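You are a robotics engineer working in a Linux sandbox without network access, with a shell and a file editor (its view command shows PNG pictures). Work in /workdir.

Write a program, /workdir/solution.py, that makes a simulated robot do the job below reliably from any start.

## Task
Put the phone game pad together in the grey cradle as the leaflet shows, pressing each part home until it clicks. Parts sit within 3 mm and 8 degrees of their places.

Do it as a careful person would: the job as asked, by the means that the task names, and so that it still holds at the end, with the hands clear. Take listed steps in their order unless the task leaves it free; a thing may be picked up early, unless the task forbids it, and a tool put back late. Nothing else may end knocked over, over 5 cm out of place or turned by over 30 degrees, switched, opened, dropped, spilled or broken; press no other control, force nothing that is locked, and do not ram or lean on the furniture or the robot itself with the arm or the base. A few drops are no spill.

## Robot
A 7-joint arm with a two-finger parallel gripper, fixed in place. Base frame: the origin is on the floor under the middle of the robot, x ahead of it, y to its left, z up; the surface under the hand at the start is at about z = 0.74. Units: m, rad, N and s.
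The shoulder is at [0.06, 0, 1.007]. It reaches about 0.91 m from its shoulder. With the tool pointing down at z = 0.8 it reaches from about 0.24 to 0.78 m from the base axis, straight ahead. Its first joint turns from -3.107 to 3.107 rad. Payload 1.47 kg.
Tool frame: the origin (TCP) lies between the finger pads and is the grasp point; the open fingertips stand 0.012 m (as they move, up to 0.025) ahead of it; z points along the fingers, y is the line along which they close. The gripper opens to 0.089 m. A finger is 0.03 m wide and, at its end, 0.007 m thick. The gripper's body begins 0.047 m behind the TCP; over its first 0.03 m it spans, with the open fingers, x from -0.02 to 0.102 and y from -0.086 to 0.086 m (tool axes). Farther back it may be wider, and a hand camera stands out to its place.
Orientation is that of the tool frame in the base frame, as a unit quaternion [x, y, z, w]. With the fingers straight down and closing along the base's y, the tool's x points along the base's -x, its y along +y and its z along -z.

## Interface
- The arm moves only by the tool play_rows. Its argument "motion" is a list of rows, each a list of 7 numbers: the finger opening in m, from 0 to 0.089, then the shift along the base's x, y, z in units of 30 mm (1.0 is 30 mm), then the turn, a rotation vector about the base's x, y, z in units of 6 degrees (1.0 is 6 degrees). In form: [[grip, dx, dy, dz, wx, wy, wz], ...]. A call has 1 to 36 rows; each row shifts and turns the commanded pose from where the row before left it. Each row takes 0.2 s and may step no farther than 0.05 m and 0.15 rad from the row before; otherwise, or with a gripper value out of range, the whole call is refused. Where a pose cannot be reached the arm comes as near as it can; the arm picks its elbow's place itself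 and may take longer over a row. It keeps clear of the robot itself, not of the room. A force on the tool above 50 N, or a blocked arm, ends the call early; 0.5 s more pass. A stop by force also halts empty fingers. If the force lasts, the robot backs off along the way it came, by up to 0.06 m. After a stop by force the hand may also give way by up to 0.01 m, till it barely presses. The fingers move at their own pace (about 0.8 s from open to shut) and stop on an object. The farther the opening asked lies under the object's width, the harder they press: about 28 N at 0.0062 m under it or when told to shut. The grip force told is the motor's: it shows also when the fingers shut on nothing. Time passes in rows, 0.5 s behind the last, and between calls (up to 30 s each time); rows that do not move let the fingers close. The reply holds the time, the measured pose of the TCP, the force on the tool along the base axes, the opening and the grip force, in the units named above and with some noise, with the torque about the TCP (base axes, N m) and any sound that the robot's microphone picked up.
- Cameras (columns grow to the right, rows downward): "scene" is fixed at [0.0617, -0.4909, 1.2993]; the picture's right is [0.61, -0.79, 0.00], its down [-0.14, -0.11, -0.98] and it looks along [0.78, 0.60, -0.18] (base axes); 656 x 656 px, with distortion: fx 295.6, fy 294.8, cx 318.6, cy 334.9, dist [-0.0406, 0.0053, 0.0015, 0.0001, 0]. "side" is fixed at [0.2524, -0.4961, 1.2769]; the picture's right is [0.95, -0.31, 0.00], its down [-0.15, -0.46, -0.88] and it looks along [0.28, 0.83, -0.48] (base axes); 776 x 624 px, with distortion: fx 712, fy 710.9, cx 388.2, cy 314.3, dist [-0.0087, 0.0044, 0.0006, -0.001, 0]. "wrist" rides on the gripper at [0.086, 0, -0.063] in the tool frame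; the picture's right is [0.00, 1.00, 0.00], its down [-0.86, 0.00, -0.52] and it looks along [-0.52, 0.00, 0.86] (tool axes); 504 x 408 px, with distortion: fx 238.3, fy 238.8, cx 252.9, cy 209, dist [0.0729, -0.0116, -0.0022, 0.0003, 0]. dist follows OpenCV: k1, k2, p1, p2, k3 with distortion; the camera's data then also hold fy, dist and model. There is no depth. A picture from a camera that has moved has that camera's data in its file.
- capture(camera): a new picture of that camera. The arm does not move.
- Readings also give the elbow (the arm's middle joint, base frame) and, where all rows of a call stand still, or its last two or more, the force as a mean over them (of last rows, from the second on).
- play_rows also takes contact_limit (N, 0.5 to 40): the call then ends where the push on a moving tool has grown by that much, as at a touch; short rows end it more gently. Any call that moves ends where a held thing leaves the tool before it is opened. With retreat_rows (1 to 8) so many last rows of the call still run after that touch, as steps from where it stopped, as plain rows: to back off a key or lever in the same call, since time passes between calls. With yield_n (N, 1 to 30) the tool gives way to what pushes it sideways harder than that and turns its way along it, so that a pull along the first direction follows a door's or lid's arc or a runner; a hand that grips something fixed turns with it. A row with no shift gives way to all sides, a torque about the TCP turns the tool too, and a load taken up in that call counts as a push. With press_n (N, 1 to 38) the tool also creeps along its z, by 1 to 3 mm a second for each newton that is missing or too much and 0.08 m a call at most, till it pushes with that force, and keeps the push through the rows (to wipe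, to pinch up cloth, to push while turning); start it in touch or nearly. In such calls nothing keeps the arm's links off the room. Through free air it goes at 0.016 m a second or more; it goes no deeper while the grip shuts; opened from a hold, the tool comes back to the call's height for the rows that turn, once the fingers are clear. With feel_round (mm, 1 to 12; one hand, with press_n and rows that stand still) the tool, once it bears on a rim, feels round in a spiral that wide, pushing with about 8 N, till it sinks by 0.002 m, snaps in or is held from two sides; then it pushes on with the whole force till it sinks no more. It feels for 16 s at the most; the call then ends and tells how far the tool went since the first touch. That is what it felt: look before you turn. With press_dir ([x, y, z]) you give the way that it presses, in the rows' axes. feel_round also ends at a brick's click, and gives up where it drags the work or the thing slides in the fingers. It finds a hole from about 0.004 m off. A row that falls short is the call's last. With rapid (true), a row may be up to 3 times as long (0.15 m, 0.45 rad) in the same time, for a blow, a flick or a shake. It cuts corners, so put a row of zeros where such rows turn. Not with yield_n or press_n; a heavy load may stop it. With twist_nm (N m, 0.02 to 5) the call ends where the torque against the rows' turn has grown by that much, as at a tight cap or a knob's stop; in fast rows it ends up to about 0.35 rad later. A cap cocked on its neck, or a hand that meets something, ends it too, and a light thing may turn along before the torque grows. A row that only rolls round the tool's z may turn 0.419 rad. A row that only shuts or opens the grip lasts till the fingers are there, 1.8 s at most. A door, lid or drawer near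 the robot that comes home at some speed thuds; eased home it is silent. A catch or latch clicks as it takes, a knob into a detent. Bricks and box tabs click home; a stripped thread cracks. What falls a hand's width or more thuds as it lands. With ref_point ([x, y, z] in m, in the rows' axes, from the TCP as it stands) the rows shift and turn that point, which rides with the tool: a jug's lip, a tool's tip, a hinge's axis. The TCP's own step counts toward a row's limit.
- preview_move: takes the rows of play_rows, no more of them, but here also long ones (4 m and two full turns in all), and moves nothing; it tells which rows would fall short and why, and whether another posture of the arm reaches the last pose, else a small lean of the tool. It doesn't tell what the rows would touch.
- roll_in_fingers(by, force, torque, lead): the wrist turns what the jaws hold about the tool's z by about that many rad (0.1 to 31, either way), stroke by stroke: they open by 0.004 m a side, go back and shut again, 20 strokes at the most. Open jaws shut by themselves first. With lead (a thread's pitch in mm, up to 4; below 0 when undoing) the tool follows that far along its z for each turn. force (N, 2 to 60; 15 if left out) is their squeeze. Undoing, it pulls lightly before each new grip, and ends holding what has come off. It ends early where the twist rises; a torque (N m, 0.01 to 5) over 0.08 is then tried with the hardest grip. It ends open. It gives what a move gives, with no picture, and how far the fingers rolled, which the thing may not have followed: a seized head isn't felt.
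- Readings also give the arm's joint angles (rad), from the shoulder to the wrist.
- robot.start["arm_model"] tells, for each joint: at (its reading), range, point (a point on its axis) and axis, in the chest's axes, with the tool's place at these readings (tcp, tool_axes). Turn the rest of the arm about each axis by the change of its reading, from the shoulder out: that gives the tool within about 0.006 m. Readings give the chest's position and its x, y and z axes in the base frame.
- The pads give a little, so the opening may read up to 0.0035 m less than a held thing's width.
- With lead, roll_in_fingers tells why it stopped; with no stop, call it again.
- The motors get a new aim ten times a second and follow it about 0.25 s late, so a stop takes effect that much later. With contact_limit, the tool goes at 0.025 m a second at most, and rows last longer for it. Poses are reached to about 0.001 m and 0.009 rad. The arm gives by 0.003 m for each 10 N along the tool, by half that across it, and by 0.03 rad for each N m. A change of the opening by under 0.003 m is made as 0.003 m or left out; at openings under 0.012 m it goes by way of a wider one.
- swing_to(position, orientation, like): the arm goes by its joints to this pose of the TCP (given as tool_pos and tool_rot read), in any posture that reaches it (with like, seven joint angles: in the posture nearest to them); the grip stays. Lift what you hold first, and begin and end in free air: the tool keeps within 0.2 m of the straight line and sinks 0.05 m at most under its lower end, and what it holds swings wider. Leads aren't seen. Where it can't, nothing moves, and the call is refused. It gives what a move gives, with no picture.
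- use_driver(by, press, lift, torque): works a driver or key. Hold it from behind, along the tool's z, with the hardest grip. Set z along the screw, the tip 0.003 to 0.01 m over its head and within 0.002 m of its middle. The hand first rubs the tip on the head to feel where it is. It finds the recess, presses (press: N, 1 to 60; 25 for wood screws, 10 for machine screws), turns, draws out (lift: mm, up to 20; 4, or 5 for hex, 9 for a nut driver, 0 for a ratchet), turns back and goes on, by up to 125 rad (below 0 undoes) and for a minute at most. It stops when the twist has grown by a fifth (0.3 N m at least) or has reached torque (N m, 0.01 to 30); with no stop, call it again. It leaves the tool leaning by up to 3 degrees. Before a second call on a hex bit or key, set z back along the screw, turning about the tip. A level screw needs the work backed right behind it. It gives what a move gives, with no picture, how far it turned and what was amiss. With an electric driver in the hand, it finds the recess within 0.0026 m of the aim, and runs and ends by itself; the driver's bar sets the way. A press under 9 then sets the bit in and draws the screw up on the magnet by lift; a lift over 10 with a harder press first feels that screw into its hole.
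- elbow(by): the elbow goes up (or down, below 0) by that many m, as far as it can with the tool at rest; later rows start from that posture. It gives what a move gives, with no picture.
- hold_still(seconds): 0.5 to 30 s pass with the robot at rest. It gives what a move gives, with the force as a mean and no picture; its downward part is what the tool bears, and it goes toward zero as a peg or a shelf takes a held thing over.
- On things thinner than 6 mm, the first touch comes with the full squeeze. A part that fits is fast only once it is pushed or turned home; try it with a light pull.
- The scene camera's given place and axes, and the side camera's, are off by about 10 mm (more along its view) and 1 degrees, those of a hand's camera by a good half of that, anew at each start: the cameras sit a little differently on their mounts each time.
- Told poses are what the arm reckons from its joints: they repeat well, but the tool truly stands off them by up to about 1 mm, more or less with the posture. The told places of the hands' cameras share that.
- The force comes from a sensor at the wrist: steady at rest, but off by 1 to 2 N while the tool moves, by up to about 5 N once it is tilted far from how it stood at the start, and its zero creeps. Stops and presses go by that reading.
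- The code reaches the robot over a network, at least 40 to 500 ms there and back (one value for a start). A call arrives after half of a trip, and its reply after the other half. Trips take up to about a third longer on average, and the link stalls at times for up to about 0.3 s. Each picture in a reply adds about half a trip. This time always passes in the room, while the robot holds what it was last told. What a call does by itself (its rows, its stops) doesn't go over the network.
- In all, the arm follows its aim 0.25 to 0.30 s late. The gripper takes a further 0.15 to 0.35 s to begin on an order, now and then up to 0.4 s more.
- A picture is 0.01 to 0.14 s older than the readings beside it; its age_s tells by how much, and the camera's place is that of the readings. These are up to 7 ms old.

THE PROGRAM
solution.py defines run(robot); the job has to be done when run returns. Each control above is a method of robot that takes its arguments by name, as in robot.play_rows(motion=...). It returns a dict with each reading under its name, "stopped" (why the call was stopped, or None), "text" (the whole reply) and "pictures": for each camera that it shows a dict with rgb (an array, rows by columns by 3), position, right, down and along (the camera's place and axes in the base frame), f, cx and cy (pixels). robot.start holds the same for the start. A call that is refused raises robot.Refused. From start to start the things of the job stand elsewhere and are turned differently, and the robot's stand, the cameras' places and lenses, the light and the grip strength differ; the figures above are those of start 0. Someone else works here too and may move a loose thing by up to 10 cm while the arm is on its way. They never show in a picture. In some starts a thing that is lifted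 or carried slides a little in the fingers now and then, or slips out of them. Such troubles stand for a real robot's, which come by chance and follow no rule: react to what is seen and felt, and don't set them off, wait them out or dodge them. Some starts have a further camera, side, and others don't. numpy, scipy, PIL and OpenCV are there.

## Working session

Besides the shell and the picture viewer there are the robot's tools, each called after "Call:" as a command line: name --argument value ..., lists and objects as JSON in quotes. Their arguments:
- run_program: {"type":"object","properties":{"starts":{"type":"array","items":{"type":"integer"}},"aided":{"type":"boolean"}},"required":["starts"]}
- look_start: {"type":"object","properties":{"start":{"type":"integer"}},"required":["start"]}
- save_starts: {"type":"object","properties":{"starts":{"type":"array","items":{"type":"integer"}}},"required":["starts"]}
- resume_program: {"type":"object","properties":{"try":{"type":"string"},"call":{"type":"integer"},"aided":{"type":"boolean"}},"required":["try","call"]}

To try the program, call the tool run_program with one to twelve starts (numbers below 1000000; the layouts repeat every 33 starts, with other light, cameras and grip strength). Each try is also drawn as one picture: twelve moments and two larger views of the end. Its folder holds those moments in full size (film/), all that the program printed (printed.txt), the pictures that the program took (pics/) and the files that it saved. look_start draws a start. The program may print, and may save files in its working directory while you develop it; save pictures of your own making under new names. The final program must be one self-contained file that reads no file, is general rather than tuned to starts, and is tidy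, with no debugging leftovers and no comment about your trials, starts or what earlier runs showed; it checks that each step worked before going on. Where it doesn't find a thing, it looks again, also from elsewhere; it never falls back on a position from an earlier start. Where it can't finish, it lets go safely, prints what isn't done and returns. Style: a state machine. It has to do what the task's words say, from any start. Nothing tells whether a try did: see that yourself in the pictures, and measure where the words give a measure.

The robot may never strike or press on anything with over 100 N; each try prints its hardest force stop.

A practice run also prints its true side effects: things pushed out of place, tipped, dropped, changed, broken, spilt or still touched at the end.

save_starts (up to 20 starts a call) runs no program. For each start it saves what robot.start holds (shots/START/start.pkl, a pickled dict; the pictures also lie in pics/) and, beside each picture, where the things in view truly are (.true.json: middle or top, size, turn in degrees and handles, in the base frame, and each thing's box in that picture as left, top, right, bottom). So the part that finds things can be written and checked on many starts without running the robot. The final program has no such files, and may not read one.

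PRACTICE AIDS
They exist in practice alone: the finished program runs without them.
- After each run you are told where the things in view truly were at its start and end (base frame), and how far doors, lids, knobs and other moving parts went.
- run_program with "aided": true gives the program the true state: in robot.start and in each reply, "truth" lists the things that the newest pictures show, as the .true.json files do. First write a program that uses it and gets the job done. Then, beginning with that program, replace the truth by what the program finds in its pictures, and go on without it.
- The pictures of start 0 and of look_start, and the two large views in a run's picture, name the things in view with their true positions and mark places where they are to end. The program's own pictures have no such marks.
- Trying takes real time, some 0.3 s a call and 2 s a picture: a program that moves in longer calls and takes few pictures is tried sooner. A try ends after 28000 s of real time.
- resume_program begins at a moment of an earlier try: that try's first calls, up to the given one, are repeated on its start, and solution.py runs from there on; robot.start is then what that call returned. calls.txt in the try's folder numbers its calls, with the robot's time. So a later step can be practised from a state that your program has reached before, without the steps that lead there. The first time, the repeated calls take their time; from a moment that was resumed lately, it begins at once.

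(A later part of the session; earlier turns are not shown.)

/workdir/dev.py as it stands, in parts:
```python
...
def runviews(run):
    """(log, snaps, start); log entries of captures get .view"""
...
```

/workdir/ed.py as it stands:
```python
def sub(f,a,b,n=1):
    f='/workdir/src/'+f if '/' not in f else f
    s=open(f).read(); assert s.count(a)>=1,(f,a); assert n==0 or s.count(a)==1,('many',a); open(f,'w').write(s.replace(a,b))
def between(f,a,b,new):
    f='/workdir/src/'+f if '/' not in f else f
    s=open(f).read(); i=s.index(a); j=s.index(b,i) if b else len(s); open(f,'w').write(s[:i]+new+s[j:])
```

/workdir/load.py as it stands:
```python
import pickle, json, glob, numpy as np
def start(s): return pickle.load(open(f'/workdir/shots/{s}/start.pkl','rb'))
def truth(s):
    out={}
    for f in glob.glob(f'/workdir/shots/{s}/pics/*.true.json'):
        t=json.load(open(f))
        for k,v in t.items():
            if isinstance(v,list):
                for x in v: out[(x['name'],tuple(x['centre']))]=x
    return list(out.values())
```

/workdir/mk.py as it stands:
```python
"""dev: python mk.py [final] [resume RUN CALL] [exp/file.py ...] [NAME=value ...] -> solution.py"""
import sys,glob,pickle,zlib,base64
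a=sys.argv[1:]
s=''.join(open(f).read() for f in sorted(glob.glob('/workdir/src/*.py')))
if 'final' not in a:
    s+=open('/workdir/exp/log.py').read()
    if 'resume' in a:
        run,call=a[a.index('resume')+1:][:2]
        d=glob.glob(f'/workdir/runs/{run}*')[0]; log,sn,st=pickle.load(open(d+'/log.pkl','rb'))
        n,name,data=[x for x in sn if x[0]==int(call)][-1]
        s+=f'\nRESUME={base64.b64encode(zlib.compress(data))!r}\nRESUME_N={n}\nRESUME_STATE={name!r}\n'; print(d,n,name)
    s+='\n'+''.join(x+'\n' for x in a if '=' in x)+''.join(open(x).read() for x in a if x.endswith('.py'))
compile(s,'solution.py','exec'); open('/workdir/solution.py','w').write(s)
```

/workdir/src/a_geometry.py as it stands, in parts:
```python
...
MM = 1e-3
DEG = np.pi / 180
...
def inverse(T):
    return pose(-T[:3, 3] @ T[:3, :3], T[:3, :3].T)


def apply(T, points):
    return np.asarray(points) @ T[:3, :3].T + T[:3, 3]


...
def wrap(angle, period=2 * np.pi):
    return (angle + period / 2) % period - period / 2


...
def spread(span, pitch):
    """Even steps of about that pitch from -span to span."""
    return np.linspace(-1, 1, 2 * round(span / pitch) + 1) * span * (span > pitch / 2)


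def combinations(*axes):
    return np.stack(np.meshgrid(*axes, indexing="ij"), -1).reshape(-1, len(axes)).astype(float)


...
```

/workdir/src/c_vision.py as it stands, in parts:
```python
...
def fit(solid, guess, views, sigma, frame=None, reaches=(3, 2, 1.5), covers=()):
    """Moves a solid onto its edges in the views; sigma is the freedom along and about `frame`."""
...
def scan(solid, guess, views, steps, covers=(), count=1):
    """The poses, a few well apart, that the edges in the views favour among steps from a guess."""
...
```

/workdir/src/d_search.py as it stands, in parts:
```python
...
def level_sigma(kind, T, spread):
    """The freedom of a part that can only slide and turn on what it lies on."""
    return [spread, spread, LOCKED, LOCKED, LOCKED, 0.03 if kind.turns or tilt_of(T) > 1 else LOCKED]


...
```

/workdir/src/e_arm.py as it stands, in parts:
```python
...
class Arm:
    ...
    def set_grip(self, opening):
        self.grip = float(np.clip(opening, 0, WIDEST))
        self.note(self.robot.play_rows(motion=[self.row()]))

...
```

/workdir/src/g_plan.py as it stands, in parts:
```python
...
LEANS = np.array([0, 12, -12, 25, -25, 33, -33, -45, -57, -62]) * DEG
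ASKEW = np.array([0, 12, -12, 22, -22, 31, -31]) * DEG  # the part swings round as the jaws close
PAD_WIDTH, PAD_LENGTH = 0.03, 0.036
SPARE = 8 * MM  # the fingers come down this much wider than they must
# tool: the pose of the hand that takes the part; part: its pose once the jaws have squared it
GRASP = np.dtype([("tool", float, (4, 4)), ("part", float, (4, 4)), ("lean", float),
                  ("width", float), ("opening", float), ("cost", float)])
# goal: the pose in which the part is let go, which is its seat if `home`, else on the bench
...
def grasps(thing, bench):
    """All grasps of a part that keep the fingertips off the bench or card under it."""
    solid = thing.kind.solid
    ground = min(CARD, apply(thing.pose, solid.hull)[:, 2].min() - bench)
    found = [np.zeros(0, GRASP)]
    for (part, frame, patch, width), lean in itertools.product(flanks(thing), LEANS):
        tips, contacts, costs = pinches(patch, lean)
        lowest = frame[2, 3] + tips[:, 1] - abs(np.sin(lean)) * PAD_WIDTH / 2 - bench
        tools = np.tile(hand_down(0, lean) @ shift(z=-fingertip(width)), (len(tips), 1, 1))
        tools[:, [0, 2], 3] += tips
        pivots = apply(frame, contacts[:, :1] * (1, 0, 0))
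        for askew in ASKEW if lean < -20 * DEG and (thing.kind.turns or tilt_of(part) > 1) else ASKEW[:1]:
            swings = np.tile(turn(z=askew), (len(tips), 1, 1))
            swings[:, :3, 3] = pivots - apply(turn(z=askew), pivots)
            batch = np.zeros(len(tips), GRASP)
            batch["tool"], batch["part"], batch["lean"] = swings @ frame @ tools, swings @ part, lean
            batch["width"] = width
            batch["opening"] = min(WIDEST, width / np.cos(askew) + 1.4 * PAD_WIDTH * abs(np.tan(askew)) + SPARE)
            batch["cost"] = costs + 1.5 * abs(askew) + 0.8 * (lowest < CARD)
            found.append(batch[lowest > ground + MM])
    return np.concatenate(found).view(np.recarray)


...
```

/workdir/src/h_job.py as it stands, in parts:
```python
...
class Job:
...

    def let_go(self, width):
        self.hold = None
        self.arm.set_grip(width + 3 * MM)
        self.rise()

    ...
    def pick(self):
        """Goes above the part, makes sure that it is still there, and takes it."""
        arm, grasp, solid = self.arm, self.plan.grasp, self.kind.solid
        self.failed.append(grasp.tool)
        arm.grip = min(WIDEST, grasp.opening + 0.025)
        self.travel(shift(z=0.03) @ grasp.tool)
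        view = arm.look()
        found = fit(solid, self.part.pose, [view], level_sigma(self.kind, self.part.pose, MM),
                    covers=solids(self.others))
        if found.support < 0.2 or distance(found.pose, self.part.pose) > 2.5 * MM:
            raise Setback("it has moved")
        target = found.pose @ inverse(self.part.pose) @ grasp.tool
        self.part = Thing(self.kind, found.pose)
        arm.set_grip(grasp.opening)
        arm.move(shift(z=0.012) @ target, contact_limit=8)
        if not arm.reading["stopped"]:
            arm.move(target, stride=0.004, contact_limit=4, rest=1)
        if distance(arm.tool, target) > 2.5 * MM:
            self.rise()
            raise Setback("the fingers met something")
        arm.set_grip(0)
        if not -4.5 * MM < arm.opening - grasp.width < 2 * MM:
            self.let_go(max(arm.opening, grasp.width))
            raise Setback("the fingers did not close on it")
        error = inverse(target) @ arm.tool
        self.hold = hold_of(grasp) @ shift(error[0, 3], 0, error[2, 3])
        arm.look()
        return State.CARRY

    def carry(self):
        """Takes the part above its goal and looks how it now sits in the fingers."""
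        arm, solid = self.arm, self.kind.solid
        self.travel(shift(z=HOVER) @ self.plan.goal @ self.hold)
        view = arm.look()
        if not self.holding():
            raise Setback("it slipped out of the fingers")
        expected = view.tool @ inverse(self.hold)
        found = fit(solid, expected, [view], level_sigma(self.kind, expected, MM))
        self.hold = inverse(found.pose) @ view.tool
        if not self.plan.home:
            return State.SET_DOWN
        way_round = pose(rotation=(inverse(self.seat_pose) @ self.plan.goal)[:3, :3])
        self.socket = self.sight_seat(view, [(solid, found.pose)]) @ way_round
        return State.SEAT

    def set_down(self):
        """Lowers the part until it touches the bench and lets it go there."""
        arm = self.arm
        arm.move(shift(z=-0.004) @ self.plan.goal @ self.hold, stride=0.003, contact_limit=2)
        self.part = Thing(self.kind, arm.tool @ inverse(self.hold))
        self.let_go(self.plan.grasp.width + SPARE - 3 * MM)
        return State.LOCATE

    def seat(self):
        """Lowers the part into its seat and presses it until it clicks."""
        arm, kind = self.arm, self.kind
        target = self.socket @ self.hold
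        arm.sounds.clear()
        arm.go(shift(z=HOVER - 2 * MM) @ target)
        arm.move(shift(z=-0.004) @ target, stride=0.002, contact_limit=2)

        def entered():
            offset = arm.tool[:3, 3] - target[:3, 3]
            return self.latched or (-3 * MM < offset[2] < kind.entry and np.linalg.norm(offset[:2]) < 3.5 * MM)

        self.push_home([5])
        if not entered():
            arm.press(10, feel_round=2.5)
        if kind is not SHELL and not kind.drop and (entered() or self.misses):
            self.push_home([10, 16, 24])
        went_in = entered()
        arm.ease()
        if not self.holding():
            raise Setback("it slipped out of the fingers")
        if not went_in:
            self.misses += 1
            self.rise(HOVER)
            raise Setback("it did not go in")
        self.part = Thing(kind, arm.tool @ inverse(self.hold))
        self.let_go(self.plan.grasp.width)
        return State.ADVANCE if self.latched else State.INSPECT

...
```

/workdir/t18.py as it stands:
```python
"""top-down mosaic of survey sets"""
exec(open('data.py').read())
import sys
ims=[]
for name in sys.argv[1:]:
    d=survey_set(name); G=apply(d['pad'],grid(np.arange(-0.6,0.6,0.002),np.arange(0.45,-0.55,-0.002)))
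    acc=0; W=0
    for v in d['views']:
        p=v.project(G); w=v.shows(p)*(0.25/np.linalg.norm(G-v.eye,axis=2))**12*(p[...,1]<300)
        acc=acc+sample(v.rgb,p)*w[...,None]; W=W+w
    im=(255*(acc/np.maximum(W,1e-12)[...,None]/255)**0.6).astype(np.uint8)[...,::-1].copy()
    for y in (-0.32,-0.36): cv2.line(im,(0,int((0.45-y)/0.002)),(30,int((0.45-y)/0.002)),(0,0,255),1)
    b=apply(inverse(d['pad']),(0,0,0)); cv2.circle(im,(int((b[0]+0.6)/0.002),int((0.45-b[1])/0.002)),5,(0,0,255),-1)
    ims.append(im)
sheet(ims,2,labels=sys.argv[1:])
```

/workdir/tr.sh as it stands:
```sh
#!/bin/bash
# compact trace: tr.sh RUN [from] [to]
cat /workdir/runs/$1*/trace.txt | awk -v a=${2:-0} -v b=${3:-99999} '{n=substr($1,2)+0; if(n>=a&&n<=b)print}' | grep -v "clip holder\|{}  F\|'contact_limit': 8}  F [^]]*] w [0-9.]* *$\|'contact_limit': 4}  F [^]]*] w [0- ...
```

```bash
cd /workdir && W=700 ./tr.sh 018_start41 165 215; python - <<'E'
import os; os.environ['OMP_NUM_THREADS']='1'
exec(open('/workdir/data.py').read())
log,sn,st=runviews('018_start41')
for e in log:
    if 168<=e['n']<=196:
        r=e['reply']; print(e['n'],e['state'],e['name'],e['args'].get('motion'),r.get('opening'),r.get('gripper_force'),r.get('contact_force'),r.get('moment'),r.get('tool_pos'),[ (t['centre'],t['yaw'],t['tilt']) for t in r.get('truth') or [] if 'board' in t['name']])
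from load import truth
PADS=pickle.load(open('pads.pkl','rb'))
for s in range(33):
    t=[t for t in truth(s) if 'board' in t['name']][0]; c=np.array(t['centre']); r=np.hypot(c[0]-0.06*0,c[1]); az=np.arctan2(c[1],c[0])/DEG
    print(s,round(r,3),round(wrap((t['yaw']-az)*DEG,np.pi)/DEG),end=' | ')
E
```

```text
 | p1 [1.2 -1. 31.7] F [-0.4 0.3 0.6] 
[166] ADVANCE 3 cell
[166] LOCATE 4 board | refine [-201.8 142.8 11.7] y4.5 t0.1 1.6 | fit board [-0.08 -0.03 -0. ] [-0. 0. -0.1] 0.82 | at [-201.9 142.8 12.2] y4.4 t0.1 plan home w42/70 l-25>-25 [-9.1 0. 1.5] cpu7
[170] PICK 4 board | fit board [-0.3 -0.09 0. ] [0. -0. 0.] 0.9 | !! Setback('the fingers did not close on it')
[178] RECOVER 4 board
[178] LOCATE 4 board | refine [-205. 140.6 12. ] y-2.5 t0.1 1.57 | fit board [-0.02 -0.05 -0. ] [-0. 0. -0.] 0.83 | at [-205. 140.5 12.2] y-2.5 t0.1 plan home w42/50 l25>25 [26.7 0. 1.5] cpu7
[182] PICK 4 board | fit board [0.21 -0.09 -0. ] [0. -0. 0.] 0.86
[190] CARRY 4 board | fit board [-0.46 -0.29 0. ] [0. -0. 0.3] 0.81 | fit cradle [0.2 -0.32 -0. ] [0. -0. 0.1] 0.8 | fit shell [-0.16 -0.33 0. ] [0. -0. 0.] 0.27
[192] SEAT 4 board | c2 [0. 0.1 4.2] F [-0.8 0.5 1. ] LIM  | p5 [-0.1 0.4 3.7] F [-0.3 -1. 4.7] | p1 [-0.2 -0.3 4.2] F [-0.8 -0.1 0.8] 
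[198] INSPECT 4 board | examine [0.4 -0.5 28.3] y-0.6 t0.8 0.85
[202] PRESS 4 board | c2 [-0.3 0.8 27.6] F [-0.8 0.3 0.7] LIM  | p4} [-0.5 1.3 27.4] F [-1. -0.1 3.7] | p10 [-0.6 1.3 27. ] F [0.2 -1.2 9.7] | p16 [-0.7 1.1 25.7] F [0.5 -2.4 15. ] snap | p1 [1.2 -1.4 26.3] F [-0.6 0.5 0.8] 
[209] ADVANCE 4 board
[209] LOCATE 5 stick module | swing [0.4 0.1 -0. 2.4 -0.3 0.8 -0.9]  | refine [153.6 -95.9 0.1] y101.4 t0.1 1.4 | fit stick module [0.08 0. -0. ] [-0. 0. -0.2] 0.84 | at [153.7 -95.9 -0.2] y101.1 t0.1 plan home w15/23 l0>-0 [0. 0. 4.4] cpu6
[215] PICK 5 stick module

168 locate capture None None None None None None [([0.693, 0.472, 0.754], -86.0, 0)]
169 locate play_rows 20 0.0888 0.1 [0.2, 0.2, 0.2] [-0.05, 0.03, 0.0] [0.6766, 0.4684, 0.8305] [([0.693, 0.472, 0.754], -86.0, 0)]
170 locate capture None None None None None None [([0.693, 0.472, 0.754], -86.0, 0)]
171 pick play_rows 31 0.0888 0.1 [0.3, 0.2, 0.4] [-0.06, 0.04, 0.02] [0.6913, 0.4714, 0.8055] [([0.693, 0.472, 0.754], -86.0, 0)]
172 pick capture None None None None None None [([0.693, 0.472, 0.754], -86.0, 0)]
173 pick play_rows 1 0.07 0.1 [0.3, 0.3, 0.5] [-0.08, 0.05, 0.02] [0.6912, 0.4714, 0.8054] [([0.693, 0.472, 0.754], -86.0, 0)]
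174 pick play_rows 1 0.07 0.0 [0.4, 0.0, 0.8] [-0.08, 0.07, 0.03] [0.6913, 0.4712, 0.7871] [([0.693, 0.472, 0.754], -86.0, 0)]
175 pick play_rows 5 0.07 0.1 [0.4, -0.1, 0.4] [-0.04, 0.05, 0.03] [0.6911, 0.4711, 0.7756] [([0.693, 0.472, 0.754], -86.0, 0)]
176 pick play_rows 1 0.0444 27.2 [1.3, -0.7, 3.2] [-0.12, 0.08, 0.04] [0.6918, 0.4708, 0.7772] [([0.692, 0.474, 0.755], -92.0, 2)]
177 pick play_rows 1 0.0472 0.1 [0.2, 0.1, 0.6] [-0.08, 0.02, 0.01] [0.6908, 0.4715, 0.7749] [([0.691, 0.475, 0.754], -92.0, 0)]
178 pick play_rows 1 0.0472 0.1 [0.4, 0.4, 0.4] [-0.11, 0.06, 0.02] [0.6907, 0.4712, 0.8078] [([0.691, 0.475, 0.754], -92.0, 0)]
179 locate play_rows 6 0.0884 0.1 [0.4, 0.1, 0.1] [-0.02, 0.05, 0.02] [0.6799, 0.4512, 0.83] [([0.691, 0.475, 0.754], -92.0, 0)]
180 locate capture None None None None None None [([0.691, 0.475, 0.754], -92.0, 0)]
181 locate play_rows 21 0.0888 0.0 [0.5, 0.0, 0.1] [-0.03, 0.06, 0.01] [0.6784, 0.4671, 0.8295] [([0.691, 0.475, 0.754], -92.0, 0)]
182 locate capture None None None None None None [([0.691, 0.475, 0.754], -92.0, 0)]
183 pick play_rows 36 0.0748 0.1 [0.2, 0.4, 0.4] [-0.09, 0.03, 0.02] [0.6852, 0.4462, 0.811] [([0.691, 0.475, 0.754], -92.0, 0)]
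184 pick play_rows 21 0.0748 0.1 [0.5, 0.3, 0.4] [-0.1, 0.06, 0.03] [0.6873, 0.4388, 0.8035] [([0.691, 0.475, 0.754], -92.0, 0)]
185 pick capture None None None None None None [([0.691, 0.475, 0.754], -92.0, 0)]
186 pick play_rows 1 0.0496 0.0 [0.5, 0.3, 0.4] [-0.1, 0.06, 0.04] [0.6873, 0.4389, 0.8035] [([0.691, 0.475, 0.754], -92.0, 0)]
187 pick play_rows 1 0.0496 0.0 [0.6, 0.3, 0.7] [-0.1, 0.07, 0.05] [0.6878, 0.4378, 0.7864] [([0.691, 0.475, 0.754], -92.0, 0)]
188 pick play_rows 4 0.0496 0.1 [0.6, 0.4, 0.8] [-0.13, 0.06, 0.05] [0.688, 0.4376, 0.7754] [([0.691, 0.475, 0.754], -92.0, 0)]
189 pick play_rows 1 0.042 27.5 [0.4, 0.4, 1.8] [-0.09, 0.04, 0.01] [0.6879, 0.4377, 0.7754] [([0.691, 0.475, 0.754], -93.0, 1)]
190 pick capture None None None None None None [([0.691, 0.475, 0.754], -93.0, 1)]
191 carry play_rows 13 0.042 28.0 [0.2, 0.5, 0.4] [-0.14, 0.03, 0.04] [0.5486, 0.2326, 0.8118] [([0.55, 0.27, 0.791], -90.0, 1)]
192 carry capture None None None None None None [([0.55, 0.27, 0.791], -90.0, 1)]
193 seat play_rows 1 0.042 27.6 [0.3, 0.4, 0.4] [-0.12, 0.03, 0.04] [0.5481, 0.2322, 0.8095] [([0.549, 0.27, 0.788], -90.0, 1)]
194 seat play_rows 12 0.042 27.9 [0.5, 0.8, 1.0] [-0.13, 0.01, 0.01] [0.5485, 0.2324, 0.7939] [([0.55, 0.27, 0.772], -90.0, 1)]
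195 seat play_rows 5 0.042 26.9 [-1.0, 0.3, 4.7] [-0.16, 0.05, 0.03] [0.5488, 0.2325, 0.7934] [([0.55, 0.27, 0.772], -90.0, 1)]
196 seat play_rows 7 0.042 27.4 [-0.1, 0.8, 0.8] [-0.14, 0.01, 0.01] [0.5481, 0.2326, 0.7939] [([0.549, 0.27, 0.772], -90.0, 1)]
0 0.884 56 | 1 0.793 58 | 2 0.774 69 | 3 0.723 77 | 4 0.862 65 | 5 0.739 75 | 6 0.871 63 | 7 0.813 71 | 8 0.838 60 | 9 0.863 57 | 10 0.764 69 | 11 0.818 63 | 12 0.806 64 | 13 0.837 68 | 14 0.806 65 | 15 0.819 63 | 16 0.745 76 | 17 0.799 67 | 18 0.77 82 | 19 0.708 84 | 20 0.779 68 | 21 0.92 63 | 22 0.804 86 | 23 0.765 68 | 24 0.783 61 | 25 0.81 62 | 26 0.816 62 | 27 0.835 60 | 28 0.842 66 | 29 0.729 77 | 30 0.744 73 | 31 0.764 69 | 32 0.792 59 | 
```

```bash
cd /workdir && python - <<'E'
import os; os.environ['OMP_NUM_THREADS']='1'
exec(open('/workdir/data.py').read())
from load import truth
PADS=pickle.load(open('pads.pkl','rb'))
for s in (5,22):
  for t in truth(s):
    if 'cover' in t['name'] or 'shell' in t['name']:
      c=np.array(t['centre']); r=np.hypot(c[0],c[1]); az=np.arctan2(c[1],c[0])/DEG
      print(s,t['name'],round(r,3),round(wrap((t['yaw']-az)*DEG,np.pi)/DEG),t['tilt'],t['foot_top_z'],apply(inverse(PADS[s]),c))
E
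ls shots/5/pics; OMP_NUM_THREADS=1 python t18.py e22 e1; python - <<'E'
import cv2,glob,numpy as np
a=cv2.imread('/workdir/v/a.png'); f=sorted(glob.glob('/workdir/shots/5/pics/*.png')); print(f)
ims=[cv2.resize(cv2.imread(x),(600,500)) for x in f if 'scene' not in x][:2]
ims+= [np.zeros_like(ims[0])]*(2-len(ims))
cv2.imwrite('/workdir/v/a.png',np.vstack([a,np.hstack(ims)]))
E
```

```text
5 pad shell 0.707 84 0 [0.744, 0.764] [-0.06   0.203  0.014]
5 pad cover 0.718 -77 0 [0.744, 0.762] [0.127 0.209 0.013]
22 pad shell 0.76 -70 0 [0.744, 0.764] [-0.0244  0.1081  0.0142]
22 pad cover 0.875 -81 0 [0.744, 0.762] [0.2179 0.1732 0.0132]
000_scene.json
000_scene.png
000_scene.true.json
000_side.json
000_side.png
000_side.true.json
000_wrist.json
000_wrist.png
000_wrist.true.json
['/workdir/shots/5/pics/000_scene.png', '/workdir/shots/5/pics/000_side.png', '/workdir/shots/5/pics/000_wrist.png']
```

View /workdir/v/a.png

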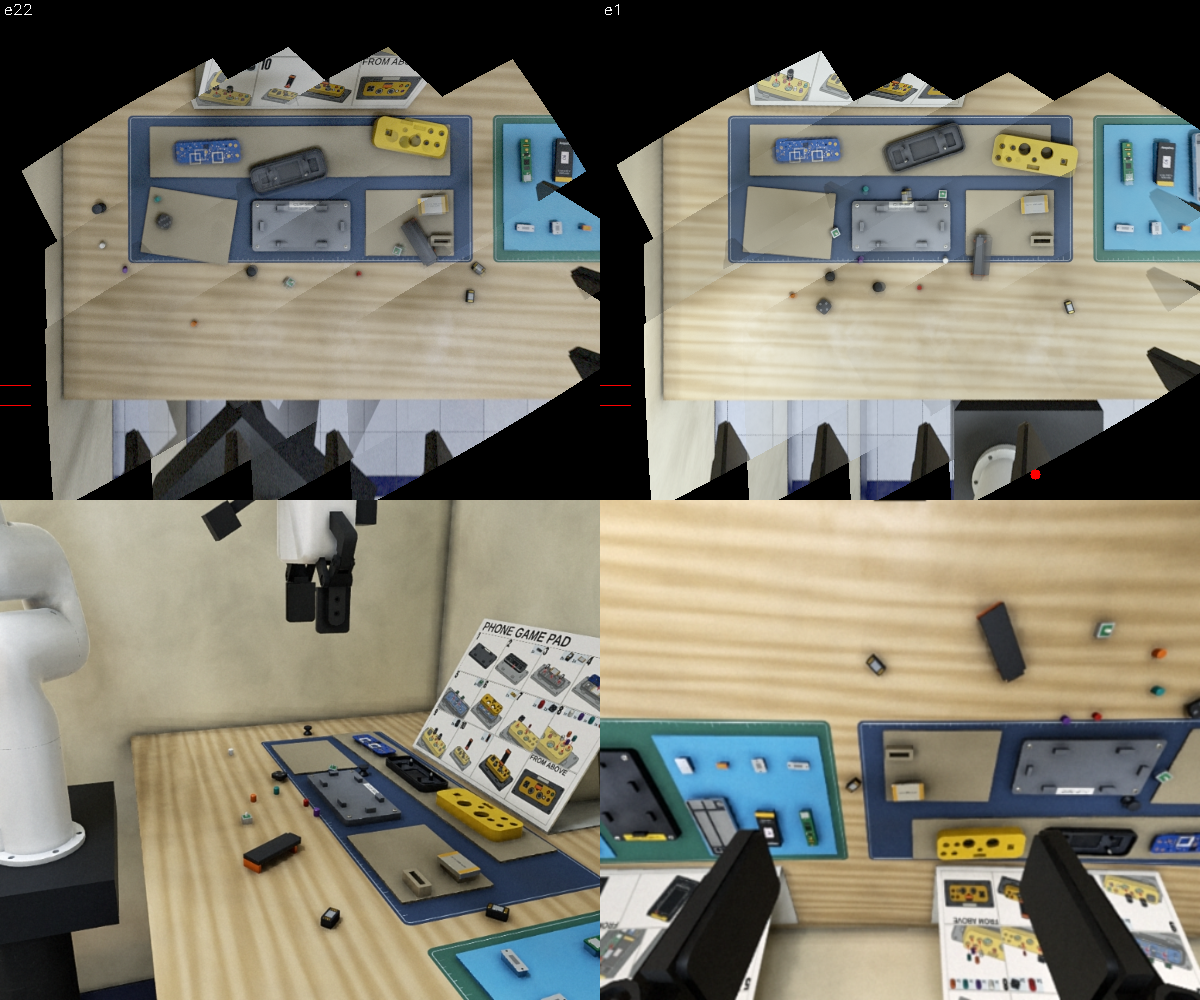

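```bash
cd /workdir && python - <<'E'
from ed import *
sub('g_plan.py',"# the part swings round as the jaws close","# the part swings round, some or all the way, as the jaws close")
sub('g_plan.py','''("lean", float),
                  ("width", float)''','''("lean", float), ("askew", float),
                  ("width", float)''')
sub('g_plan.py','''            batch["width"] = width
''','''            batch["askew"], batch["width"] = askew, width
''')
sub('g_plan.py',"costs + 1.5 * abs(askew) + 0.8","costs + 3 * abs(askew) + (askew != 0) + 0.8")
sub('h_job.py','''        if not -4.5 * MM < arm.opening - grasp.width < 2 * MM:
            self.let_go(max(arm.opening, grasp.width))
''','''        if not grasp.width - 4.5 * MM < arm.opening < grasp.opening - SPARE + 2 * MM:
            self.let_go()
''')
sub('h_job.py','''    def let_go(self, width):
        self.hold = None
        self.arm.set_grip(width + 3 * MM)
''','''    def let_go(self, spare=3 * MM):
        self.hold = None
        self.arm.set_grip(max(self.arm.opening, self.plan.grasp.width) + spare)
''')
sub('h_job.py',"self.let_go(self.plan.grasp.width + SPARE - 3 * MM)","self.let_go(SPARE)")
sub('h_job.py',"self.let_go(self.plan.grasp.width)","self.let_go()",0)
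sub('h_job.py','''        found = fit(solid, expected, [view], level_sigma(self.kind, expected, MM))
        self.hold = inverse(found.pose) @ view.tool
''','''        if self.plan.grasp.askew:
            near, yaws = spread(4 * MM, MM), np.linspace(0.1, -1.1, 45) * self.plan.grasp.askew
            expected = scan(solid, expected, [view], combinations(near, near, 0, 0, 0, yaws))[0].pose
        found = fit(solid, expected, [view], level_sigma(self.kind, expected, MM))
        self.hold = inverse(found.pose) @ view.tool
''')
E
grep -n "let_go" src/*.py; python mk.py MOST_SETBACKS=4
```

```text
src/h_job.py:173:    def let_go(self, spare=3 * MM):
src/h_job.py:262:            self.let_go()
src/h_job.py:293:        self.let_go(SPARE)
src/h_job.py:322:        self.let_go()
src/h_job.py:373:            self.let_go()
```

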